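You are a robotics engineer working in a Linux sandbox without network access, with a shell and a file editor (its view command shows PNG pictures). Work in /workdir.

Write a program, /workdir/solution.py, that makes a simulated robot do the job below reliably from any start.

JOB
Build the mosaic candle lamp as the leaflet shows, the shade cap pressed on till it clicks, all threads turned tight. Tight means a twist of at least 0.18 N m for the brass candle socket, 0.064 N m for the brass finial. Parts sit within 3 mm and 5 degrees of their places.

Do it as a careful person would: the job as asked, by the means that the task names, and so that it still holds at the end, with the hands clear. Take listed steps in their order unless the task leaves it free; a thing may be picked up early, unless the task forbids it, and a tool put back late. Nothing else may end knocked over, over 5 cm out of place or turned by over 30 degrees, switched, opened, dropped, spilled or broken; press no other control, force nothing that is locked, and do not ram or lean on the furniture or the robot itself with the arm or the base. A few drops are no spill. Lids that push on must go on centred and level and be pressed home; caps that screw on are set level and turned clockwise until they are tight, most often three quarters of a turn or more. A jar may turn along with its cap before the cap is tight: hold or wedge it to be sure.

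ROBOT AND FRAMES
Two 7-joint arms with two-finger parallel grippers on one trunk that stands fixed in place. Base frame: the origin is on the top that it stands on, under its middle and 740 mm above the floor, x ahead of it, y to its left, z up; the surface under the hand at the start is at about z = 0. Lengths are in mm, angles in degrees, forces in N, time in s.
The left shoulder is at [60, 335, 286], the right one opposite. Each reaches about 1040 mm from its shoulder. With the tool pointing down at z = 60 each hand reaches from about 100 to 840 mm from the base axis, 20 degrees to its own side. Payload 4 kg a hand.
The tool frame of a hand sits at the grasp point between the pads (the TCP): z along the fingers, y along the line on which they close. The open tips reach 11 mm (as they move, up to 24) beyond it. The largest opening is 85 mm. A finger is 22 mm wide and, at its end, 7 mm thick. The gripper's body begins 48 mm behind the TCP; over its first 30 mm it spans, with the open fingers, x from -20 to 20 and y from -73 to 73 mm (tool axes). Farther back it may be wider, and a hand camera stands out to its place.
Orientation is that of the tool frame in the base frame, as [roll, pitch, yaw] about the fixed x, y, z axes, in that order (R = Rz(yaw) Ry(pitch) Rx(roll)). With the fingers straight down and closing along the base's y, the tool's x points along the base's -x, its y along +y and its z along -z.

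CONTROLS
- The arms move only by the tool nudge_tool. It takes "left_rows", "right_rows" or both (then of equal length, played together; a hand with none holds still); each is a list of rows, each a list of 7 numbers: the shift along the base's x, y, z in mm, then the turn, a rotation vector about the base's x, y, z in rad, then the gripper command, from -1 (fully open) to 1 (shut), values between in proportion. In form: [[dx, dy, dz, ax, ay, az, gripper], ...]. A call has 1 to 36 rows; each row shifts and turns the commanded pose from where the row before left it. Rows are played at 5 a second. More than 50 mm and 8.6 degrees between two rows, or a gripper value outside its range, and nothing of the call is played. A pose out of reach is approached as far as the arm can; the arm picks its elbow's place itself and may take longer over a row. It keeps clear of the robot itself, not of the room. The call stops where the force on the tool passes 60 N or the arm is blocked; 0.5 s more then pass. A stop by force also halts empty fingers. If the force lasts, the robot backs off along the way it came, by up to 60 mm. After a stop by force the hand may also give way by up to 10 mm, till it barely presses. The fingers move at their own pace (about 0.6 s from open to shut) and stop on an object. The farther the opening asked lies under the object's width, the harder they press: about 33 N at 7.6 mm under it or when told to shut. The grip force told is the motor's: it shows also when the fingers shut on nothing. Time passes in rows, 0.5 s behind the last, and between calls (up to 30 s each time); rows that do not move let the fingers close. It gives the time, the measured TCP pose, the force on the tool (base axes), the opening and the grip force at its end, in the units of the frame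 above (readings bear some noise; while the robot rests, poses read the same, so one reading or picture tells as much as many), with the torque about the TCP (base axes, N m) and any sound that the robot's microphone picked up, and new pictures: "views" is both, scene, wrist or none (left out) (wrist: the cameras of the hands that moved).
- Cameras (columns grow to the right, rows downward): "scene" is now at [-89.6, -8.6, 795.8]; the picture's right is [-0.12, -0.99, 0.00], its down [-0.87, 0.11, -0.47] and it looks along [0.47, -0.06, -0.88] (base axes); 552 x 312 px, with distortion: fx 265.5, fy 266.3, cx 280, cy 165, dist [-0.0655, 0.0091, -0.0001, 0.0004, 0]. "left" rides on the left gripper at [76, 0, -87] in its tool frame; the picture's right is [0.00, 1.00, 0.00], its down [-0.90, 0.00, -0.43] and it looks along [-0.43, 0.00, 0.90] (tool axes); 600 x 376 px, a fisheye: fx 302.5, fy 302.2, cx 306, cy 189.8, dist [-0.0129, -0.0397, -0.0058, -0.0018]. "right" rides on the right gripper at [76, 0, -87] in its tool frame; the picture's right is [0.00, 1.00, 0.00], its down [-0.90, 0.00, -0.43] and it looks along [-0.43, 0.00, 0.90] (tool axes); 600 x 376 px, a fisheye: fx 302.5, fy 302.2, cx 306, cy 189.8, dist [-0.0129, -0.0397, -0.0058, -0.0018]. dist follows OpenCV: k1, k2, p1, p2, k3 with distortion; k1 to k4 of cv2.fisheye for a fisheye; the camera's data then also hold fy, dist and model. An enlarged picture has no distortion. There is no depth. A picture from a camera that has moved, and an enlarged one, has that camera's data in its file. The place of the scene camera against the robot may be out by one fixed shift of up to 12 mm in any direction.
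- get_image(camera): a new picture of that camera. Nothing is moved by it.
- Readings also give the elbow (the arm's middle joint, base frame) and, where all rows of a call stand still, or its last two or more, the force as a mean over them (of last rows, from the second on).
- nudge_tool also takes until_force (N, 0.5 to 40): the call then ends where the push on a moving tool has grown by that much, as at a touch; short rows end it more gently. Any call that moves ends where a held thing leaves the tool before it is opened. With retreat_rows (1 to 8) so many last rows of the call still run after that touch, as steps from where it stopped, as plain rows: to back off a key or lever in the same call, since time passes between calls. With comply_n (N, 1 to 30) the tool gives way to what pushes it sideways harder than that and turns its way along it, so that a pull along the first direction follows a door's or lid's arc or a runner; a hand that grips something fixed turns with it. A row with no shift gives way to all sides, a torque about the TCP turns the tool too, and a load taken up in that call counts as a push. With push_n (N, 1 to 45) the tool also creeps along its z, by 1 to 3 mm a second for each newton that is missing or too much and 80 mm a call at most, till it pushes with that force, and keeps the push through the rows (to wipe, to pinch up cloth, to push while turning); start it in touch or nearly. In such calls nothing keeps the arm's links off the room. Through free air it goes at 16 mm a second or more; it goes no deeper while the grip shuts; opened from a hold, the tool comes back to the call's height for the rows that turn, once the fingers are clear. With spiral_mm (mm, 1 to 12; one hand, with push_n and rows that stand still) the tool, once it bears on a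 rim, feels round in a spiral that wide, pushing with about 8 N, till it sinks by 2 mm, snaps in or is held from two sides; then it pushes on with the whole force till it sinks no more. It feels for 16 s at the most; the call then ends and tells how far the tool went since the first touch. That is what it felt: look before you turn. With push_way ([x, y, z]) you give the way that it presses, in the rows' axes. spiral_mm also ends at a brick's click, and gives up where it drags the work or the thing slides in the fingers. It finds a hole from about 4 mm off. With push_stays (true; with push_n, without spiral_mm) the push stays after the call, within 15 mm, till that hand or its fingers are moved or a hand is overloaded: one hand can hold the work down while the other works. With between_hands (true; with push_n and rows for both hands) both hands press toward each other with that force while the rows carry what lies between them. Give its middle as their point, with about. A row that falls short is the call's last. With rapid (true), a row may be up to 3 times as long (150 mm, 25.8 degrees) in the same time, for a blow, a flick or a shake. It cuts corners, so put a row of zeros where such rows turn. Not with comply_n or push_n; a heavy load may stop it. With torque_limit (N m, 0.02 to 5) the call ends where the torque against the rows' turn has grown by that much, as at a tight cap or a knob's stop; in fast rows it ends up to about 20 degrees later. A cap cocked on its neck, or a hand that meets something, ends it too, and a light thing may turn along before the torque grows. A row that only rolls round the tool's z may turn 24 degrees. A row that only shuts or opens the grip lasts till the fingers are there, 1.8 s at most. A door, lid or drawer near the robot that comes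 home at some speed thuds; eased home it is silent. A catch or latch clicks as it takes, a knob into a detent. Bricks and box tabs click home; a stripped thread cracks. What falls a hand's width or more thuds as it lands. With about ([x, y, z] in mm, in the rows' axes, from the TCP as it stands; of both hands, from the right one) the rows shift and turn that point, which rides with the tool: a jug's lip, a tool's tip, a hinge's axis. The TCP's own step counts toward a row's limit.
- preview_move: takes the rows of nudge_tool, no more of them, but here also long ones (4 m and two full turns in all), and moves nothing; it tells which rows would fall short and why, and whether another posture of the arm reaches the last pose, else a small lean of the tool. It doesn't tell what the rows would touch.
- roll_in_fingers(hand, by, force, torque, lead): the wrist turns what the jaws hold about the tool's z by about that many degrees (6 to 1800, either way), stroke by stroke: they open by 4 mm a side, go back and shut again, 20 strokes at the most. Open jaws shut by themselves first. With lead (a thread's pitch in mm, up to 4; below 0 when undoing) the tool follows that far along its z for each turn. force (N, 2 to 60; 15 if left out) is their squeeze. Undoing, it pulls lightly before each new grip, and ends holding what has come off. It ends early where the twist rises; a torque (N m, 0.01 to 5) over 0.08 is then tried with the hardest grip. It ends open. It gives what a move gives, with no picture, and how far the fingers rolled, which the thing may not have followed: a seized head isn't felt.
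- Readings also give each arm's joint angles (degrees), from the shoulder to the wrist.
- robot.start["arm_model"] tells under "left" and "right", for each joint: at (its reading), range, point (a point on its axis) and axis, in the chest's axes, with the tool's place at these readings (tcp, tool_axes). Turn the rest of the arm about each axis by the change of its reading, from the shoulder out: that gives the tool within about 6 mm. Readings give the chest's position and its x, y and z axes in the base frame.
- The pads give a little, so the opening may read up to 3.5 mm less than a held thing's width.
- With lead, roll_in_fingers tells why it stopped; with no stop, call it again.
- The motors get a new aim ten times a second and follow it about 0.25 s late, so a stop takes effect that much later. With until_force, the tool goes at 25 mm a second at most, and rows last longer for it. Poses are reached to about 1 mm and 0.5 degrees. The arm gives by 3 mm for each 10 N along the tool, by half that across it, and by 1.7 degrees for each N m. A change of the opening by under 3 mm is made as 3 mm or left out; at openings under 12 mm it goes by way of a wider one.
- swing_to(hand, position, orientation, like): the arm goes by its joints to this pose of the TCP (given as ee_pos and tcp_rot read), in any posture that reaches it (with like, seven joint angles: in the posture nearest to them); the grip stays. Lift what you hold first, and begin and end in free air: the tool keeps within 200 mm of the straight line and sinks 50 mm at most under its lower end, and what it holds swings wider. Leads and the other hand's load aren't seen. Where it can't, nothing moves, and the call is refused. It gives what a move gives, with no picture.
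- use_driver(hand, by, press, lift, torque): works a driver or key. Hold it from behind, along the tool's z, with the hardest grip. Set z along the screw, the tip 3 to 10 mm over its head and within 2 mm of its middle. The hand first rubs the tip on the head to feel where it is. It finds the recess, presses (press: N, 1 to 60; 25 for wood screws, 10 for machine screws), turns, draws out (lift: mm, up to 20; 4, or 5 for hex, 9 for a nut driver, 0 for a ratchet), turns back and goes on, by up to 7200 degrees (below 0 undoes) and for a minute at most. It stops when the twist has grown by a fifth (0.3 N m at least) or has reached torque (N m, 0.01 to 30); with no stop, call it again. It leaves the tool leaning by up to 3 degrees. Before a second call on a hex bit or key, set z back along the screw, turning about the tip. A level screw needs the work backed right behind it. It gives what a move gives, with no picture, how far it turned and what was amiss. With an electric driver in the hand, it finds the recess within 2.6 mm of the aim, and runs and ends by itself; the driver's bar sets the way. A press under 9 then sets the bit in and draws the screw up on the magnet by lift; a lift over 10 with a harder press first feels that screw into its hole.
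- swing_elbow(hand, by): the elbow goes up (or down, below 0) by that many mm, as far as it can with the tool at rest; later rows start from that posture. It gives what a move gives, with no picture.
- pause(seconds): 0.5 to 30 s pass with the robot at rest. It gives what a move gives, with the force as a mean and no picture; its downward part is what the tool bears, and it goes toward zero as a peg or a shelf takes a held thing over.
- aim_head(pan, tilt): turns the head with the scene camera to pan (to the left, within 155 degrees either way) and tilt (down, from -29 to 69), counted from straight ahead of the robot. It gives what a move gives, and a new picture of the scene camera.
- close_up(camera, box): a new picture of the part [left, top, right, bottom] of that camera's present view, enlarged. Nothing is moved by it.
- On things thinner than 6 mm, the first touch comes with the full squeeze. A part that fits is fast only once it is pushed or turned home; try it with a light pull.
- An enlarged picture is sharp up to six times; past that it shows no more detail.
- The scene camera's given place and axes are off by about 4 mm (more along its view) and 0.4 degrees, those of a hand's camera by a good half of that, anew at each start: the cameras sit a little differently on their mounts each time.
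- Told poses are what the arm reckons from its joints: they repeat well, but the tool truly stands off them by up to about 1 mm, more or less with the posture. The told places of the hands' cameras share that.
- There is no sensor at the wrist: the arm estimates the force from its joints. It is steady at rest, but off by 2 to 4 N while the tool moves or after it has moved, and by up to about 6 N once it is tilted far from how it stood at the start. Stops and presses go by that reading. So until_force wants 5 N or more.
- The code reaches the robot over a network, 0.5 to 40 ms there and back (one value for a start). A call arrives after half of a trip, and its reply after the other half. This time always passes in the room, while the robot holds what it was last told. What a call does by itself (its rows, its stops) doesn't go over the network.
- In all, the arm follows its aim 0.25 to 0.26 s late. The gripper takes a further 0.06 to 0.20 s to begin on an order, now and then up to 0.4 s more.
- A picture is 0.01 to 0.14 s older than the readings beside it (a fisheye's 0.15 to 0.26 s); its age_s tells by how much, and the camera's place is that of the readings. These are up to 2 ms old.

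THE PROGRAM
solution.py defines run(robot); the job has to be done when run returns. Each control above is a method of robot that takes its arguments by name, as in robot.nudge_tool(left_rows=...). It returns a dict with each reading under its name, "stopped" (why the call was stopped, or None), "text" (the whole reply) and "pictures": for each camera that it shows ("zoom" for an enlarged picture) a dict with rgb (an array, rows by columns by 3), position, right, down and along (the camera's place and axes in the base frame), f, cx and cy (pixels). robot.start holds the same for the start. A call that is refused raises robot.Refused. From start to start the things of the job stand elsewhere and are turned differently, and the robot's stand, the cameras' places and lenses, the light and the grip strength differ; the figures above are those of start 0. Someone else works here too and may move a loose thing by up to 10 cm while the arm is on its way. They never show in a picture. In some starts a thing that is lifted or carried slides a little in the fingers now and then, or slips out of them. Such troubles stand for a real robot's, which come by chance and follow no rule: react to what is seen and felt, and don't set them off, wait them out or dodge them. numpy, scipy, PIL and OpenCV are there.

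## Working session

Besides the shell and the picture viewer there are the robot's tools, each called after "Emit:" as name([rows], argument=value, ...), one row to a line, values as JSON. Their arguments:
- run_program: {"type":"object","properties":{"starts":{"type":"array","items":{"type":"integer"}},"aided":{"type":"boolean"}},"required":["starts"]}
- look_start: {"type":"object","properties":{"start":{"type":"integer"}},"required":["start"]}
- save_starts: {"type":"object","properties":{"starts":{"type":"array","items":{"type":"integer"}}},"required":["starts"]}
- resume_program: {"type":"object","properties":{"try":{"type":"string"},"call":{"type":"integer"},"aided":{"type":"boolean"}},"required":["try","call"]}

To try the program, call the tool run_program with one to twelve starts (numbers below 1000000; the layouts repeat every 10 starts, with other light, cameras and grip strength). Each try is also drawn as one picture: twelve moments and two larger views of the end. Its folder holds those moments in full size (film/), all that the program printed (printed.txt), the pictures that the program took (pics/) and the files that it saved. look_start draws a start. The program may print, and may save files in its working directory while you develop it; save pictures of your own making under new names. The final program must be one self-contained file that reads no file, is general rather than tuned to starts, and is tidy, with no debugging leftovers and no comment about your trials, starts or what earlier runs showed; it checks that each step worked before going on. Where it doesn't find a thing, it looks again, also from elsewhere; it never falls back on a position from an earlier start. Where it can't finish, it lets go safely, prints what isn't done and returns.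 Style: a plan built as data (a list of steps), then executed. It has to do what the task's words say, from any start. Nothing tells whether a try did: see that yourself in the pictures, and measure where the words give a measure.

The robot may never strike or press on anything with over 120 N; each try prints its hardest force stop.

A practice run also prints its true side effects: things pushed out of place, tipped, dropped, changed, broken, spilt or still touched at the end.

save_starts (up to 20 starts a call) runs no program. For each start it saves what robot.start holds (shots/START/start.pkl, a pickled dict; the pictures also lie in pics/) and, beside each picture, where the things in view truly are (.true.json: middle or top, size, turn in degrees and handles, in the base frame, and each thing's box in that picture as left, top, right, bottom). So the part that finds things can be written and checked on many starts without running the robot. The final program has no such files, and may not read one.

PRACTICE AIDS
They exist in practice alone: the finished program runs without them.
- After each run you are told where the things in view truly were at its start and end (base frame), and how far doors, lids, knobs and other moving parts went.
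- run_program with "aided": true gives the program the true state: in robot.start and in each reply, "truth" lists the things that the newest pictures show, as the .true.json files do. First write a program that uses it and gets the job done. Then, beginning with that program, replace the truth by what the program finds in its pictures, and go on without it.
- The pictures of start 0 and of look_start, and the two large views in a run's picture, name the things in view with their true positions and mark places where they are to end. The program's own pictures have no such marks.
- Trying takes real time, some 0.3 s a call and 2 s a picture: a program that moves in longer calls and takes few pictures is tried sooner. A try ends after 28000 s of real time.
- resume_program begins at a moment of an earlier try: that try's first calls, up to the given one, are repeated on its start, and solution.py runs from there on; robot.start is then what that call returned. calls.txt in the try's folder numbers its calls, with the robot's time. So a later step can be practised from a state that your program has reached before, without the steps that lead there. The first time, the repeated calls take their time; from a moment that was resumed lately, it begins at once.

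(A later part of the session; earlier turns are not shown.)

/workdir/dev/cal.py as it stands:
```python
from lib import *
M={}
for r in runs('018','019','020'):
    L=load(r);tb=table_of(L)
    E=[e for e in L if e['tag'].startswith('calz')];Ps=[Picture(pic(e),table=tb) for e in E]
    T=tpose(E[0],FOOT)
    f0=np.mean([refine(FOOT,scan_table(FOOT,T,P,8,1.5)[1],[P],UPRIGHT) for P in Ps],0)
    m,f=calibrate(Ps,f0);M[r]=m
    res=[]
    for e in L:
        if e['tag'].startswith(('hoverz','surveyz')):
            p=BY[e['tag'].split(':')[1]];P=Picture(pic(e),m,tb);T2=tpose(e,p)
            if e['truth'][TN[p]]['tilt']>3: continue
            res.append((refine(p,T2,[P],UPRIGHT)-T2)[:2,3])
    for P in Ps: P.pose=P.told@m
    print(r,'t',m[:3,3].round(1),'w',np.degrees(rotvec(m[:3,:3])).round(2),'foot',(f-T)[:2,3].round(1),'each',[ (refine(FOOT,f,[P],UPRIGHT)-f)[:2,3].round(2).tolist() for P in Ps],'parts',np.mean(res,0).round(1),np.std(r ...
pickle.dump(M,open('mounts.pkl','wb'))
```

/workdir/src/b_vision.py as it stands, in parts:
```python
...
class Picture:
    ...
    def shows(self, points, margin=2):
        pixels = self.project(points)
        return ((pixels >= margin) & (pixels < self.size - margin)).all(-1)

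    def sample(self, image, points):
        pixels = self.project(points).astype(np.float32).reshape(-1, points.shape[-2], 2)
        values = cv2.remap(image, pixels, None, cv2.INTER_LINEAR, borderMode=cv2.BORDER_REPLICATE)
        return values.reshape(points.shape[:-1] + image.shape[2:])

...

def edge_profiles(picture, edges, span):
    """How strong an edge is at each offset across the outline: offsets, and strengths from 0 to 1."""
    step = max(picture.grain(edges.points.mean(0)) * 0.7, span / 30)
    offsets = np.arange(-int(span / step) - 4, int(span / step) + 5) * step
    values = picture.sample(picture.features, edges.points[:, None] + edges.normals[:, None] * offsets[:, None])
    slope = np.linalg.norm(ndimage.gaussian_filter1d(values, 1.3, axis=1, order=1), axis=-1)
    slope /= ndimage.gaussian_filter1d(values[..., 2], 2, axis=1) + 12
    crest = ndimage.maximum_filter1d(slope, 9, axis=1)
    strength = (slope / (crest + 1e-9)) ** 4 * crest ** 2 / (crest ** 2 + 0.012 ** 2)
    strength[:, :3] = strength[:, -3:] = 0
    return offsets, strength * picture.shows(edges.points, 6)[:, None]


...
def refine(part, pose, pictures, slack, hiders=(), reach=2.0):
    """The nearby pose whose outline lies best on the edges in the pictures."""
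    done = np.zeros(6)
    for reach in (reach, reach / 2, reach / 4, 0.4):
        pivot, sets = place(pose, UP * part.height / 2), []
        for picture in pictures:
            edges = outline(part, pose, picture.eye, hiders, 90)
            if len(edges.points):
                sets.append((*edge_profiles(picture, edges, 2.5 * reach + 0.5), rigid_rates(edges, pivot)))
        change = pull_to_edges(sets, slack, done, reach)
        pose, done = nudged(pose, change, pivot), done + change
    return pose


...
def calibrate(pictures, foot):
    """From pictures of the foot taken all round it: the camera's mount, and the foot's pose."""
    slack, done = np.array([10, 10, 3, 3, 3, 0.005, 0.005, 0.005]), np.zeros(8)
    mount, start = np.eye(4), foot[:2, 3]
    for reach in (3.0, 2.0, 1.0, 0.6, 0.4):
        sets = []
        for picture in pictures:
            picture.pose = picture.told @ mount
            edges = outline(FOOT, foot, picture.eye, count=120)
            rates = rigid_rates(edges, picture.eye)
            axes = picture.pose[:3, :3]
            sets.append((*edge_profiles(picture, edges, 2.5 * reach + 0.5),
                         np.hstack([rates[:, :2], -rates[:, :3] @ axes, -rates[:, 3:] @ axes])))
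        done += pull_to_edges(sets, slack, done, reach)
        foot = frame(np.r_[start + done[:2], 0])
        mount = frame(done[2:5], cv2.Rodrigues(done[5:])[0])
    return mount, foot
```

View /workdir/pics/m1.png

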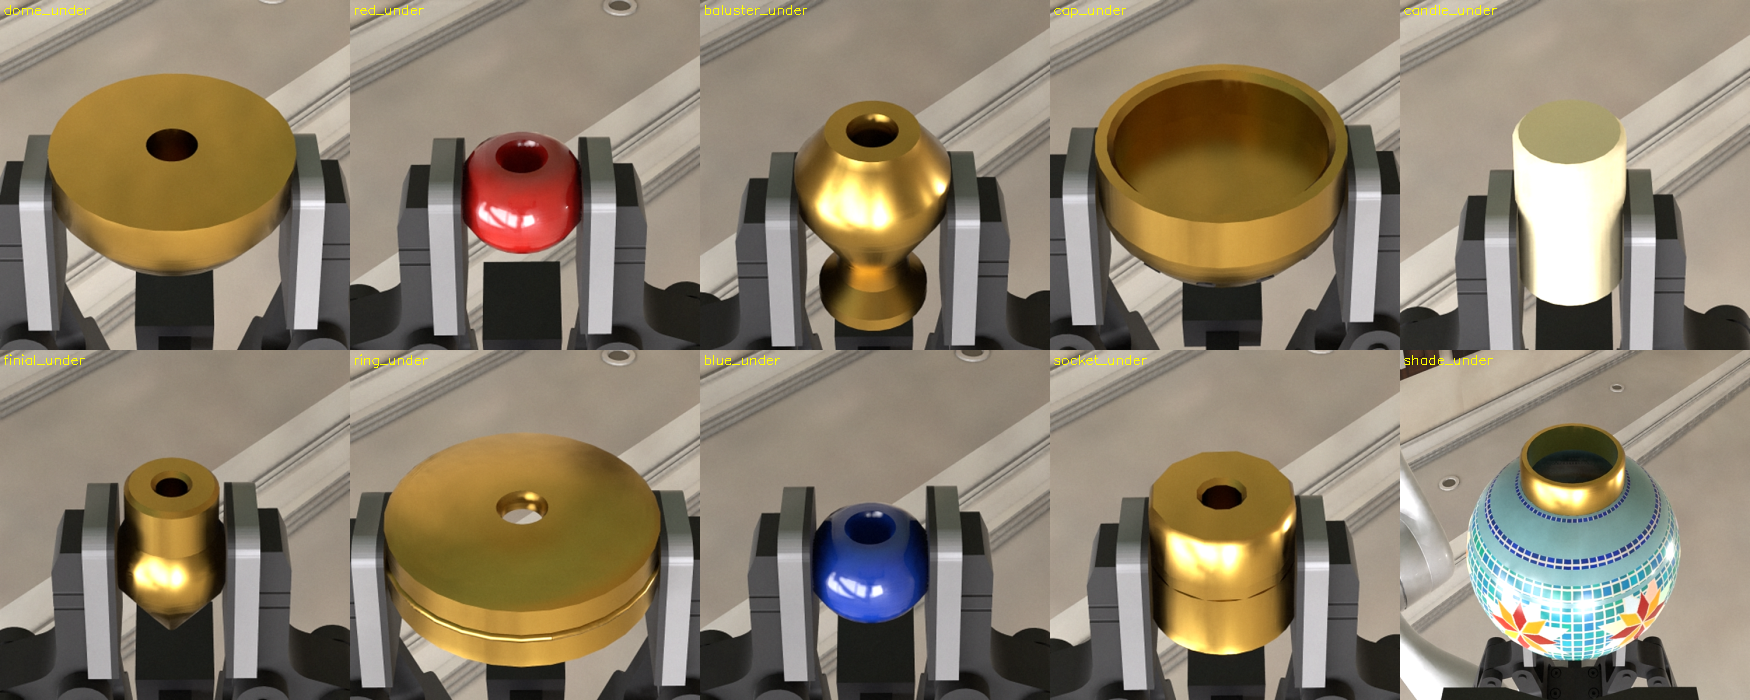

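```bash
cd /workdir && python - <<'E'
s=open('src/b_vision.py').read()
s=s.replace('''def edge_profiles(picture, edges, span):
    """How strong an edge is at each offset across the outline: offsets, and strengths from 0 to 1."""''','''def edge_profiles(picture, edges, span, rough=False):
    """How strong an edge is at each offset across the outline: offsets, and strengths from 0 to 1.

    With `rough`, only the borders against the table count.
    """''')
s=s.replace('''    values = picture.sample(picture.features, edges.points[:, None] + edges.normals[:, None] * offsets[:, None])
''','''    across = edges.points[:, None] + edges.normals[:, None] * offsets[:, None]
    if rough:
        fall = -ndimage.gaussian_filter1d(picture.sample(picture.foreign, across), 1.3, axis=1, order=1)
        return offsets, np.clip(4 * fall, 0, 1) * (edges.outer & picture.shows(edges.points, 6))[:, None]
    values = picture.sample(picture.features, across)
''')
s=s.replace("for reach in (3.0, 2.0, 1.0, 0.6, 0.4):","for reach in (7.0, 4.0, 2.0, 1.0, 0.6, 0.4):").replace("""2.5 * reach + 0.5),
                         np.hstack""","""2.5 * reach + 0.5, rough=reach > 1),
                         np.hstack""").replace("[10, 10, 3, 3, 3, 0.005","[10, 10, 3, 3, 4, 0.005")
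open('src/b_vision.py','w').write(s)
E
cd dev && python cal.py | cut -c1-200
```

```text
018_start1 t [ 2.1  1.6 -2.8] w [-0.18 -0.07 -0.08] foot [ 0.7 -0.2] each [[-0.13, 0.05], [0.02, -0.09], [-0.7, -1.92]] parts [1.3 0. ] [0.73 0.74]
019_start2 t [-1.6  0.8 -5.3] w [-0.02 -0.07 -0.01] foot [-1.3  0.1] each [[-0.02, 0.1], [-0.22, -0.25], [0.09, -0.06]] parts [-0.7  0.8] [0.64 0.79]
019_start5 t [-0.7  3.3 -0.3] w [0.09 0.02 0.01] foot [-0.8 -1. ] each [[-0.03, 0.04], [-0.02, -0.01], [0.04, -0.03]] parts [-0.2 -0.3] [0.66 0.67]
019_start7 t [ 2.6  2.5 -7. ] w [-0.06 -0.21 -0.12] foot [-1.6 -0.7] each [[0.22, 0.03], [-0.31, 0.02], [0.22, -0.63]] parts [-1.6  0.1] [0.66 0.53]
019_start8 t [ 0.6  0.5 -0. ] w [0.2  0.11 0.05] foot [-0.8  1. ] each [[-0.06, 0.07], [-0.07, -0.07], [0.01, 0.04]] parts [-0.4  1.2] [0.53 0.75]
020_start110 t [-1.9  2.5 -7.8] w [ 0.08 -0.15 -0.04] foot [-0.7 -2.3] each [[0.01, 0.11], [-0.27, -0.15], [0.1, -0.14]] parts [-0.2 -1.3] [0.48 0.74]
020_start211 t [2.3 1.  1.4] w [-0.38  0.09  0.04] foot [1.8 1.3] each [[0.02, 0.07], [-0.22, -0.09], [0.18, -0.42]] parts [1.6 1. ] [0.62 0.97]
020_start3 t [ 0.2 -2.5 -3.3] w [-0.06  0.09  0.05] foot [ 0.5 -1.4] each [[-0.05, 0.13], [-0.44, -0.5], [0.1, -0.07]] parts [ 0.9 -1.5] [0.5  0.66]
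020_start312 t [ 0.1  0.8 -1.2] w [ 0.27 -0.31 -0.14] foot [-1.3 -1.3] each [[-0.05, 0.06], [-0.07, -0.08], [0.06, -0.0]] parts [-0.9 -0.5] [0.49 0.74]
020_start4 t [ 1.3  0.3 -3.9] w [-0.01 -0.08 -0.01] foot [ 0.4 -0.1] each [[0.17, -0.04], [-0.09, 0.07], [0.2, -0.56]] parts [ 1.1 -0.1] [0.76 0.74]
020_start413 t [3.  0.5 2. ] w [0.04 0.08 0.01] foot [0.8 2. ] each [[-0.4, 0.11], [-0.01, -0.38], [-0.06, 0.33]] parts [0.6 0.8] [0.68 1.16]
020_start514 t [ 0.1 -1.2 -2.4] w [-0.02 -0.26 -0.13] foot [-1.9  0.4] each [[-0.01, 0.1], [-0.38, -0.28], [0.09, -0.09]] parts [-0.9  0.3] [0.54 0.54]
020_start6 t [-1.3 -0.5 -1.5] w [-0.16 -0.05  0.  ] foot [-1.3 -0.5] each [[-0.03, 0.07], [-0.06, -0.09], [0.05, -0.04]] parts [-1.1  0.3] [0.4  0.49]
020_start615 t [ 0.9  0.4 -0.8] w [0.15 0.17 0.05] foot [-0.4 -0.3] each [[-0.15, 0.08], [-0.06, -0.19], [0.05, 0.06]] parts [0.2 0.2] [0.88 0.59]
020_start716 t [-1.6 -0.1  1.4] w [ 0.15 -0.2  -0.09] foot [0.3 1.4] each [[-0.13, 0.08], [-0.04, -0.13], [0.03, 0.06]] parts [0.4 1.3] [0.51 0.75]
020_start817 t [ 2.5  0.8 -2.4] w [ 0.24 -0.34 -0.2 ] foot [ 1.8 -1.6] each [[0.11, 0.01], [-0.16, 0.02], [0.05, -0.21]] parts [ 1.7 -0.8] [0.82 0.73]
020_start9 t [-0.2  0.2  1.8] w [ 0.04 -0.08 -0.01] foot [-1.  -1.7] each [[0.05, 0.05], [-0.13, 0.0], [0.19, -0.37]] parts [-0.1 -0.6] [0.64 0.53]
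```

```bash
cd /workdir && ls -la . src dev runs && cat src/a_parts.py
```

```text
.:
total 60
drwxr-xr-x  8 agent agent  4096 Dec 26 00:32 .
drwxr-xr-x 22 root  root   4096 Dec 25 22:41 ..
drwxr-xr-x  2 agent agent  4096 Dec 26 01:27 dev
drwxr-xr-x  2 agent agent  4096 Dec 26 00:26 pics
drwxr-xr-x 34 agent agent  4096 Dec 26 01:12 runs
drwxr-xr-x 22 agent agent  4096 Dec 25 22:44 shots
-rw-r--r--  1 agent agent 25537 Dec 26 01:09 solution.py
drwxr-xr-x  2 agent agent  4096 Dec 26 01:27 src
drwxr-xr-x  3 agent agent  4096 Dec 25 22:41 start0

dev:
total 132
drwxr-xr-x 2 agent agent  4096 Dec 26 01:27 .
drwxr-xr-x 8 agent agent  4096 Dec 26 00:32 ..
-rw-r--r-- 1 agent agent 27965 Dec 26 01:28 _cat.py
-rw-r--r-- 1 agent agent   901 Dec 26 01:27 cal.py
-rw-r--r-- 1 agent agent  1017 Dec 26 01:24 data.py
-rw-r--r-- 1 agent agent   790 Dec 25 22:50 e1.py
-rw-r--r-- 1 agent agent   582 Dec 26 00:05 e10.py
-rw-r--r-- 1 agent agent  1397 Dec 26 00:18 e11.py
-rw-r--r-- 1 agent agent  1709 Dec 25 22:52 e2.py
-rw-r--r-- 1 agent agent  1519 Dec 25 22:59 e3.py
-rw-r--r-- 1 agent agent   655 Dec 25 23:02 e4.py
-rw-r--r-- 1 agent agent   650 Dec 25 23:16 e5.py
-rw-r--r-- 1 agent agent  1636 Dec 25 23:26 e6.py
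-rw-r--r-- 1 agent agent   492 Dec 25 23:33 e7.py
-rw-r--r-- 1 agent agent   894 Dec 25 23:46 e8.py
-rw-r--r-- 1 agent agent   939 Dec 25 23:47 e9.py
-rw-r--r-- 1 agent agent   889 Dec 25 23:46 leaf.py
-rw-r--r-- 1 agent agent  1300 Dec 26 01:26 lib.py
-rw-r--r-- 1 agent agent   760 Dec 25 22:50 mont.py
-rw-r--r-- 1 agent agent  3079 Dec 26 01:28 mounts.pkl
-rw-r--r-- 1 agent agent  1084 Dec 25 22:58 rect.py
-rw-r--r-- 1 agent agent  1281 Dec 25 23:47 rect2.py
-rw-r--r-- 1 agent agent 11175 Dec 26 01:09 truth_job.py
-rw-r--r-- 1 agent agent  4710 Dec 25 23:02 xlib.py

runs:
total 136
drwxr-xr-x 34 agent agent 4096 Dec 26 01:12 .
drwxr-xr-x  8 agent agent 4096 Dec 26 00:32 ..
drwxr-xr-x  3 agent agent 4096 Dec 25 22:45 002_start1
drwxr-xr-x  3 agent agent 4096 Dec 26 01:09 003_start0
drwxr-xr-x  3 agent agent 4096 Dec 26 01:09 004_start0
drwxr-xr-x  3 agent agent 4096 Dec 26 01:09 005_start0
drwxr-xr-x  3 agent agent 4096 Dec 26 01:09 006_start0
drwxr-xr-x  3 agent agent 4096 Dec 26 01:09 007_start0
drwxr-xr-x  3 agent agent 4096 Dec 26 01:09 008_start0
drwxr-xr-x  3 agent agent 4096 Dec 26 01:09 009_start0
drwxr-xr-x  3 agent agent 4096 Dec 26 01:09 010_start0
drwxr-xr-x  3 agent agent 4096 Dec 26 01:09 011_start0
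drwxr-xr-x  3 agent agent 4096 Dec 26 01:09 012_start0
drwxr-xr-x  3 agent agent 4096 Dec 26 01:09 013_start0
drwxr-xr-x  3 agent agent 4096 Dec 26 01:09 014_start0
drwxr-xr-x  3 agent agent 4096 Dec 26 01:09 015_start0
drwxr-xr-x  3 agent agent 4096 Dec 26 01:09 016_start0
drwxr-xr-x  3 agent agent 4096 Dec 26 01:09 018_start1
drwxr-xr-x  3 agent agent 4096 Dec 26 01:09 019_start2
drwxr-xr-x  3 agent agent 4096 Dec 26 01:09 019_start5
drwxr-xr-x  3 agent agent 4096 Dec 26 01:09 019_start7
drwxr-xr-x  3 agent agent 4096 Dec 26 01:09 019_start8
drwxr-xr-x  4 agent agent 4096 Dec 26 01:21 020_start110
drwxr-xr-x  4 agent agent 4096 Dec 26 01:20 020_start211
drwxr-xr-x  4 agent agent 4096 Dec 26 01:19 020_start3
drwxr-xr-x  4 agent agent 4096 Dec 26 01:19 020_start312
drwxr-xr-x  4 agent agent 4096 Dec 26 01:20 020_start4
drwxr-xr-x  4 agent agent 4096 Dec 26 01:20 020_start413
drwxr-xr-x  4 agent agent 4096 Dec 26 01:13 020_start514
drwxr-xr-x  4 agent agent 4096 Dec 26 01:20 020_start6
drwxr-xr-x  4 agent agent 4096 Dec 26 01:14 020_start615
drwxr-xr-x  4 agent agent 4096 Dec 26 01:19 020_start716
drwxr-xr-x  4 agent agent 4096 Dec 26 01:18 020_start817
drwxr-xr-x  4 agent agent 4096 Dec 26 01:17 020_start9

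src:
total 40
drwxr-xr-x 2 agent agent  4096 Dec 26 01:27 .
drwxr-xr-x 8 agent agent  4096 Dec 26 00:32 ..
-rw-r--r-- 1 agent agent  6650 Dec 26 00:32 a_parts.py
-rw-r--r-- 1 agent agent 13603 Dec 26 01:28 b_vision.py
-rw-r--r-- 1 agent agent  7712 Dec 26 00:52 c_arm.py
"""Builds the mosaic candle lamp with the right arm; the left one steadies the cap for the finial.

Lengths are in mm, angles in degrees, forces in N. Poses are 4 x 4 frames in the base frame.
"""
from dataclasses import dataclass
from functools import cached_property

import cv2
import numpy as np
from scipy import ndimage
from scipy.spatial import ConvexHull
from scipy.spatial.transform import Rotation


# ------------------------------------------------------------------ geometry

UP = np.array([0.0, 0.0, 1.0])


def unit(v):
    return v / (np.linalg.norm(v, axis=-1, keepdims=True) + 1e-12)


def spin(axis, degrees):
    return cv2.Rodrigues(np.radians(degrees) * np.asarray(axis, float))[0]


def rotvec(rotation):
    return Rotation.from_matrix(rotation).as_rotvec()


def frame(position=(0, 0, 0), rotation=np.eye(3)):
    pose = np.eye(4)
    pose[:3, :3], pose[:3, 3] = rotation, position
    return pose


def place(pose, points):
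    return points @ pose[:3, :3].T + pose[:3, 3]


def local(pose, points):
    return (points - pose[:3, 3]) @ pose[:3, :3]


def shifted(pose, shift):
    return frame(pose[:3, 3] + shift, pose[:3, :3])


def at_height(pose, z):
    return shifted(pose, UP * (z - pose[2, 3]))


def turned(pose, rotation, pivot):
    return frame(pivot + rotation @ (pose[:3, 3] - pivot), rotation @ pose[:3, :3])


def tilt_of(pose):
    return np.degrees(np.arccos(np.clip(pose[2, 2], -1, 1)))


def apart(a, b):
    """Level distance between two poses."""
    return np.linalg.norm(a[:2, 3] - b[:2, 3])


def tool_pose(position, heading, lean=0.0):
    """The tool with its camera facing `heading`, and its fingers raised that way by `lean`."""
    return frame(position, spin(UP, heading) @ spin([0, 1, 0], 180 - lean))


# ------------------------------------------------------------------ the parts

@dataclass(eq=False)
class Part:
    """A turned part. Its frame sits in the middle of its base, with z along its axis."""
    name: str
    colour: str
    section: list        # corners (radius, height) of its half section, anticlockwise
    width: float = 0     # the opening at which the fingers hold it
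    waist: float = 0     # height at which the fingers meet it
    grasp: float = 0     # height of the TCP when it is picked up
    entry: float = 0     # height of its base when it first meets the lamp
    seat: float = 0      # height of its base in the finished lamp

    CELL, MARGIN = 0.25, 50

    @cached_property
    def corners(self):
        return np.array(self.section, float)

    @property
    def radius(self):
        return self.corners[:, 0].max()

    @property
    def height(self):
        return self.corners[:, 1].max()

    @cached_property
    def field(self):
        """Signed distance from the half section, by height and radius."""
        size = (np.array([self.height + 2 * self.MARGIN, self.radius + self.MARGIN]) / self.CELL).astype(int)
        solid = np.zeros(size, np.uint8)
        cv2.fillPoly(solid, [np.int32((self.corners + [0, self.MARGIN]) / self.CELL * 16)], 1, shift=4)
        outside, inside = (cv2.distanceTransform(mask, cv2.DIST_L2, 0) for mask in (1 - solid, solid))
        return (outside - inside) * self.CELL

    def distance(self, points):
        """Signed distance of points given in the part's frame."""
        cell = np.stack([points[..., 2] + self.MARGIN, np.hypot(points[..., 0], points[..., 1])], -1) / self.CELL
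        near = np.clip(cell, 0, np.array(self.field.shape) - 1)
        index = np.rint(near).astype(int)
        return self.field[index[..., 0], index[..., 1]] + np.linalg.norm(cell - near, axis=-1) * self.CELL

    @cached_property
    def hull(self):
        """Corners of the convex hull of the whole section, anticlockwise."""
        both = np.vstack([self.corners, self.corners * [-1, 1]])
        return both[ConvexHull(both).vertices]

    @cached_property
    def spheres(self):
        """Points (x, y, z, radius 0) all over its hull, for checking clearances."""
        angles = np.radians(np.arange(0, 360, 30))
        return np.array([(r * np.cos(a), r * np.sin(a), z, 0) for r, z in self.hull if r > 0 for a in angles])


GLOBE = [(54 * np.sqrt(1 - ((z - 58.5) / 49) ** 2), z) for z in 58.5 + 49 * np.sin(np.linspace(-1.11, 1.13, 17))]
BEAD = [(4.5, 1.5), (6, 0), (7, 0), (11, 1.5), (13, 4.5), (13.3, 9), (13, 13.5), (11, 16.5), (7, 18), (4.5, 18)]

FOOT = Part("foot", "brass", [(0, 0), (58, 0), (58, 5), (56.5, 7), (52, 8.5), (52, 10.5), (40, 15), (26, 18),
                              (4, 18), (4, 135), (3, 136), (0, 136)])
DOME = Part("dome", "brass", [(4.5, 1.5), (6, 0), (25.8, 0), (24.9, 9), (19.8, 17), (8, 24), (4.5, 24)],
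            width=50.5, waist=4, grasp=24, entry=136, seat=18)
BLUE = Part("blue bead", "blue", BEAD, width=26, waist=9, grasp=26, entry=136, seat=42)
BALUSTER = Part("baluster", "brass", [(4.5, 1.5), (6, 0), (10, 0), (16, 9), (16, 17.5), (7.5, 31), (7.5, 37), (12, 41),
                                      (12, 44), (4.5, 44)], width=32, waist=13, grasp=33, entry=136, seat=60)
RED = Part("red bead", "red", BEAD, width=26, waist=9, grasp=26, entry=136, seat=104)
RING = Part("shade ring", "brass", [(4.5, 1.5), (6, 0), (28, 0), (29, 1), (29, 15), (26.5, 15), (26.5, 3.6),
                                    (4.5, 3.6)], width=57.3, waist=8, grasp=22, entry=136, seat=122)
SOCKET = Part("candle socket", "brass", [(0, 12), (4, 12), (4, 1.5), (5.5, 0), (16, 0), (16, 29), (13, 29), (13, 15),
                                         (0, 15)], width=32, waist=22, grasp=38, entry=136, seat=126)
CANDLE = Part("candle", "cream", [(0, 0), (10.5, 0), (11.9, 1.5), (11.9, 38), (0, 38)],
              width=23.6, waist=28, grasp=46, entry=155, seat=141)
SHADE = Part("shade", "mosaic", [(20, 0), (24, 0), (24, 14), *GLOBE, (22, 103), (22, 118), (19, 118)],
             width=43.6, waist=111, grasp=124, entry=184, seat=126)
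CAP = Part("shade cap", "brass", [(0, 13), (22.5, 11), (23, 0), (26, 0), (26, 12), (25.3, 15), (20.5, 22.5),
                                  (8.5, 27.3), (2.9, 27.3), (2.9, 36), (0, 36)],
           width=52, waist=8, grasp=25, entry=244, seat=233)
FINIAL = Part("finial", "brass", [(0, 10), (3, 10), (3, 1.5), (4.5, 0), (10, 0), (10, 11), (11.8, 14.5), (11.8, 24),
                                  (1, 39), (0, 39)], width=24.4, waist=19, grasp=34, entry=269, seat=260)
PARTS = [FOOT, DOME, BLUE, BALUSTER, RED, RING, SOCKET, CANDLE, SHADE, CAP, FINIAL]

# The leaflet is an easel. Its frame sits in the middle of its lower front edge, with x out of the front.
LEAFLET_WIDTH, LEAFLET_HEIGHT, LEAFLET_DEPTH, LEAFLET_RAKE = 420, 265, 193, 134
```

```bash
cd /workdir && cat src/b_vision.py
```

```text
# ------------------------------------------------------------------ pictures

class Picture:
    """A picture with its lens and its place. `mount` corrects the told place of the camera."""

    def __init__(self, data, mount=np.eye(4), table=None):
        self.rgb = cv2.GaussianBlur(data["rgb"].astype(np.float32), (0, 0), 0.7)
        self.told = frame(data["position"], np.column_stack([data["right"], data["down"], data["along"]]))
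        self.pose = self.told @ mount
        self.focal = np.array([data["f"], data.get("fy", data["f"])], float)
        self.centre = np.array([data["cx"], data["cy"]], float)
        self.size = np.array(self.rgb.shape[1::-1])
        # The lens, as a table from the angle off its axis to the distance from the picture's centre.
        self.angles = np.linspace(0, 1.2, 1200)
        k = data.get("dist", [0, 0])
        if data.get("model") == "fisheye":
            self.radii = self.angles * np.polyval([*k[::-1], 1], self.angles ** 2)
        else:
            self.radii = np.tan(self.angles) * np.polyval([k[1], k[0], 1], np.tan(self.angles) ** 2)
        self.table = self.commonest_tint() if table is None else table

    @property
    def eye(self):
        return self.pose[:3, 3]

    def project(self, points):
        x, y, z = np.moveaxis(local(self.pose, points), -1, 0)
        off = np.hypot(x, y) + 1e-9
        radius = np.interp(np.arctan2(off, z), self.angles, self.radii, right=50) / off
        return np.stack([x * radius, y * radius], -1) * self.focal + self.centre

    def point_at(self, pixel, z):
        """Where the ray through a pixel meets that height."""
        off = (np.asarray(pixel) - self.centre) / self.focal
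        angle = np.interp(np.linalg.norm(off), self.radii, self.angles)
        ray = self.pose[:3, :3] @ np.r_[unit(off) * np.sin(angle), np.cos(angle)]
        return self.eye + ray * (z - self.eye[2]) / min(ray[2], -0.05)

    def grain(self, point):
        """The size of a pixel at a point."""
        ray = unit(point - self.eye)
        steps = np.linalg.svd(ray[None])[2][1:]
        return 1 / max(np.linalg.norm(self.project(point + steps) - self.project(point), axis=1).min(), 0.05)

    def shows(self, points, margin=2):
        pixels = self.project(points)
        return ((pixels >= margin) & (pixels < self.size - margin)).all(-1)

    def sample(self, image, points):
        pixels = self.project(points).astype(np.float32).reshape(-1, points.shape[-2], 2)
        values = cv2.remap(image, pixels, None, cv2.INTER_LINEAR, borderMode=cv2.BORDER_REPLICATE)
        return values.reshape(points.shape[:-1] + image.shape[2:])

    @cached_property
    def tint(self):
        """Red and blue against green, free of the brightness."""
        return (self.rgb[..., ::2] - self.rgb[..., 1:2]) / (self.rgb.sum(-1, keepdims=True) + 12)

    def commonest_tint(self):
        """The tint of the table: the commonest one that is not a grey."""
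        tints = cv2.blur(self.tint, (5, 5))[self.rgb.sum(-1) > 150]
        counts, reds, blues = np.histogram2d(*tints.T, bins=80, range=[(-0.2, 0.2)] * 2)
        counts[reds[:-1] > -0.02] = 0
        i, j = np.unravel_index(ndimage.gaussian_filter(counts, 1.5).argmax(), counts.shape)
        near = tints[np.linalg.norm(tints - [reds[i], blues[j]], axis=1) < 0.025]
        return np.median(near, axis=0) if len(near) else np.array([reds[i], blues[j]])

    @cached_property
    def foreign(self):
        """0 where the picture shows the bare table, 1 where it shows something else."""
        off = np.linalg.norm(cv2.GaussianBlur(self.tint, (0, 0), 0.6) - self.table, axis=-1)
        level = np.maximum(0.4 * cv2.dilate(off, np.ones((5, 5))), 0.038)
        mask = np.maximum(np.clip(1.5 * off / level - 1, 0, 1), self.rgb.sum(-1) < 70).astype(np.float32)
        return ndimage.grey_closing(mask, 5)

    @cached_property
    def features(self):
        """Two colour differences and a little of the brightness, in which edges are sought."""
        return np.dstack([self.rgb[..., ::2] - self.rgb[..., 1:2], 0.4 * self.rgb[..., 1]])


# ------------------------------------------------------------------ fitting parts to pictures

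@dataclass
class Outline:
    """Points on the edges that a part shows, with their directions across the edge."""
    points: np.ndarray
    normals: np.ndarray
    outer: np.ndarray      # whether the background lies beside the point


def outline(part, pose, eye, hiders=(), count=60):
    """The silhouette and the creases of a part, without what it or the `hiders` cover."""
    eye_here = local(pose, eye)
    away, bearing = np.hypot(*eye_here[:2]) + 1e-6, np.arctan2(eye_here[1], eye_here[0])
    spacing = 2 * np.pi * max(part.radius, 16) / count
    corners = part.corners
    sides = np.roll(corners, -1, axis=0) - corners
    faces = unit(sides[:, ::-1] * [1, -1])
    rows = []      # radius, height, bearing from the eye's, and the edge's direction (outward, round, up)
    for i, (corner, side, face) in enumerate(zip(corners, sides, faces)):
        if corner[0] == 0 and side[0] == 0:
            continue
        level = corner - [0, eye_here[2]]
        if abs(face @ level) < abs(face[0] * away):
            graze, steps = np.arccos(face @ level / (face[0] * away)), int(np.linalg.norm(side) / spacing) + 1
            rows += [(*(corner + side * (k + 0.5) / steps), sign * graze, side[0], 0, side[1])
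                     for k in range(steps) for sign in (-1, 1)]
        if corner[0] > 1.5:
            round_ = np.linspace(0, 2 * np.pi, max(int(2 * np.pi * corner[0] / spacing), 24), endpoint=False)
            this, last = (f @ level < f[0] * away * np.cos(round_) for f in (face, faces[i - 1]))
            seen = (this != last) | (this & last & (face @ faces[i - 1] < 0.75))
            rows += [(*corner, angle, 0, 1, 0) for angle in round_[seen]]
    r, z, angle, outward, round_, up = np.array(rows).T
    cos, sin = np.cos(angle + bearing), np.sin(angle + bearing)
    points = np.column_stack([r * cos, r * sin, z])
    rays = unit(eye_here - points)
    normals = unit(np.cross(rays, np.column_stack([outward * cos - round_ * sin, outward * sin + round_ * cos, up])))

    path = rays[:, None] * np.arange(1, 2.5 * part.radius + part.height, 1.5 + spacing / 8)[:, None]
    visible = part.distance(points[:, None] + path).min(1) > -0.4
    points, normals, path = points[visible], normals[visible], path[visible]
    beside = [part.distance((points + side * normals)[:, None] - path + path[:, :1]).min(1) for side in (-1.2, 1.2)]
    normals *= np.where(beside[1] >= beside[0], 1, -1)[:, None]
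    points, normals, outer = place(pose, points), normals @ pose[:3, :3].T, np.maximum(*beside) > 0.5
    for other, other_pose in hiders:
        path = points[:, None] + unit(eye - points)[:, None] * np.arange(1, 330, 3)[:, None]
        visible = other.distance(local(other_pose, path)).min(1) > -0.3
        points, normals, outer = points[visible], normals[visible], outer[visible]
    return Outline(points, normals, outer)


def edge_profiles(picture, edges, span, rough=False):
    """How strong an edge is at each offset across the outline: offsets, and strengths from 0 to 1.

    With `rough`, only the borders against the table count.
    """
    step = max(picture.grain(edges.points.mean(0)) * 0.7, span / 30)
    offsets = np.arange(-int(span / step) - 4, int(span / step) + 5) * step
    across = edges.points[:, None] + edges.normals[:, None] * offsets[:, None]
    if rough:
        fall = -ndimage.gaussian_filter1d(picture.sample(picture.foreign, across), 1.3, axis=1, order=1)
        return offsets, np.clip(4 * fall, 0, 1) * (edges.outer & picture.shows(edges.points, 6))[:, None]
    values = picture.sample(picture.features, across)
    slope = np.linalg.norm(ndimage.gaussian_filter1d(values, 1.3, axis=1, order=1), axis=-1)
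    slope /= ndimage.gaussian_filter1d(values[..., 2], 2, axis=1) + 12
    crest = ndimage.maximum_filter1d(slope, 9, axis=1)
    strength = (slope / (crest + 1e-9)) ** 4 * crest ** 2 / (crest ** 2 + 0.012 ** 2)
    strength[:, :3] = strength[:, -3:] = 0
    return offsets, strength * picture.shows(edges.points, 6)[:, None]


def rigid_rates(edges, pivot):
    """How a shift (mm) and a turn (rad) about the pivot move each point across its edge."""
    return np.hstack([edges.normals, np.cross(edges.points - pivot, edges.normals)])


def nudged(pose, change, pivot):
    return shifted(turned(pose, cv2.Rodrigues(change[3:])[0], pivot), change[:3])


def pull_to_edges(sets, slack, done, reach):
    """The change of the unknowns that brings outlines onto edges.

    Each set holds offsets, strengths and rates. `slack` is how far each unknown is trusted to
    stay from its first value, and `done` how far it has already gone.
    """
    change = np.zeros(len(slack))
    for blur in np.geomspace(reach, reach / 3, 6):
        normal, pull = np.diag(1 / slack ** 2), -(done + change) / slack ** 2
        for offsets, strength, rates in sets:
            step = offsets[1] - offsets[0]
            width = max(blur, 1.5 * step)
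            misses = offsets - (rates @ change)[:, None]
            weights = strength * np.exp(-0.5 * (misses / width) ** 2)
            total = weights.sum(1) + 1e-9
            trust = total / (total + 1.0) / (width + 0.3) ** 2
            normal += rates.T @ (rates * trust[:, None])
            pull += rates.T @ (trust * (weights * misses).sum(1) / total)
        change += np.linalg.solve(normal, pull)
    return change


UPRIGHT = np.array([10, 10, 1e-3, 1e-6, 1e-6, 1e-6])     # slack of a part that stands on a known height
FALLEN = np.array([10, 10, 0.7, 0.03, 0.03, 0.5])
FREE = np.array([10, 10, 10, 0.2, 0.2, 0.2])


def refine(part, pose, pictures, slack, hiders=(), reach=2.0):
    """The nearby pose whose outline lies best on the edges in the pictures."""
    done = np.zeros(6)
    for reach in (reach, reach / 2, reach / 4, 0.4):
        pivot, sets = place(pose, UP * part.height / 2), []
        for picture in pictures:
            edges = outline(part, pose, picture.eye, hiders, 90)
            if len(edges.points):
                sets.append((*edge_profiles(picture, edges, 2.5 * reach + 0.5), rigid_rates(edges, pivot)))
        change = pull_to_edges(sets, slack, done, reach)
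        pose, done = nudged(pose, change, pivot), done + change
    return pose


def agreement(part, pose, picture, hiders=()):
    """For each point of the outline in view, how well the picture has an edge there; and the outline."""
    edges = outline(part, pose, picture.eye, hiders, 90)
    shown = picture.shows(edges.points, 6)
    edges = Outline(edges.points[shown], edges.normals[shown], edges.outer[shown])
    if len(edges.points) < 12:
        return np.zeros(1), edges
    offsets, strength = edge_profiles(picture, edges, 1.0)
    width = 0.35 + 0.5 * (offsets[1] - offsets[0])
    return (strength * np.exp(-0.5 * (offsets / width) ** 4)).max(1), edges


def grid(span, step, first=(1, 0, 0), second=(0, 1, 0)):
    ticks = np.arange(-int(span / step), int(span / step) + 1) * step
    return (ticks[:, None, None] * np.array(first) + ticks[None, :, None] * np.array(second)).reshape(-1, 3)


def scan_table(part, pose, picture, span, step, hiders=()):
    """The level shift of a pose at which its silhouette best parts something from the table: (score, pose)."""
    edges = outline(part, pose, picture.eye, hiders, 36)
    if edges.outer.sum() < 8:
        return 0.0, pose
    points, normals = edges.points[edges.outer], edges.normals[edges.outer]
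    shifts, gap = grid(span, step), max(0.7 * step, 1.3 * picture.grain(pose[:3, 3]))
    inside, outside = (picture.sample(picture.foreign, shifts[:, None] + (points + side * normals))
                       for side in (-gap, gap))
    scores = (inside * (1.25 - outside) * picture.shows(shifts[:, None] + points)).mean(1) - 0.25
    return scores.max(), shifted(pose, shifts[scores.argmax()])


def scan_free(part, poses, picture, shifts, gap):
    """Of these poses and shifts, the one with the most contrast across its outline."""
    best = []
    for pose in poses:
        edges = outline(part, pose, picture.eye, count=40)
        one, two = (picture.sample(picture.features, shifts[:, None] + (edges.points + side * edges.normals))
                    for side in (-gap, gap))
        contrast = np.linalg.norm(one - two, axis=-1) / (one[..., 2] + two[..., 2] + 24)
        scores = (contrast / (contrast + 0.12)).mean(1)
        best.append((scores.max(), shifted(pose, shifts[scores.argmax()])))
    return [pose for _, pose in sorted(best, key=lambda entry: -entry[0])]


def calibrate(pictures, foot):
    """From pictures of the foot taken all round it: the camera's mount, and the foot's pose."""
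    slack, done = np.array([10, 10, 3, 3, 4, 0.005, 0.005, 0.005]), np.zeros(8)
    mount, start = np.eye(4), foot[:2, 3]
    for reach in (7.0, 4.0, 2.0, 1.0, 0.6, 0.4):
        sets = []
        for picture in pictures:
            picture.pose = picture.told @ mount
            edges = outline(FOOT, foot, picture.eye, count=120)
            rates = rigid_rates(edges, picture.eye)
            axes = picture.pose[:3, :3]
            sets.append((*edge_profiles(picture, edges, 2.5 * reach + 0.5, rough=reach > 1),
                         np.hstack([rates[:, :2], -rates[:, :3] @ axes, -rates[:, 3:] @ axes])))
        done += pull_to_edges(sets, slack, done, reach)
        foot = frame(np.r_[start + done[:2], 0])
        mount = frame(done[2:5], cv2.Rodrigues(done[5:])[0])
    return mount, foot
```

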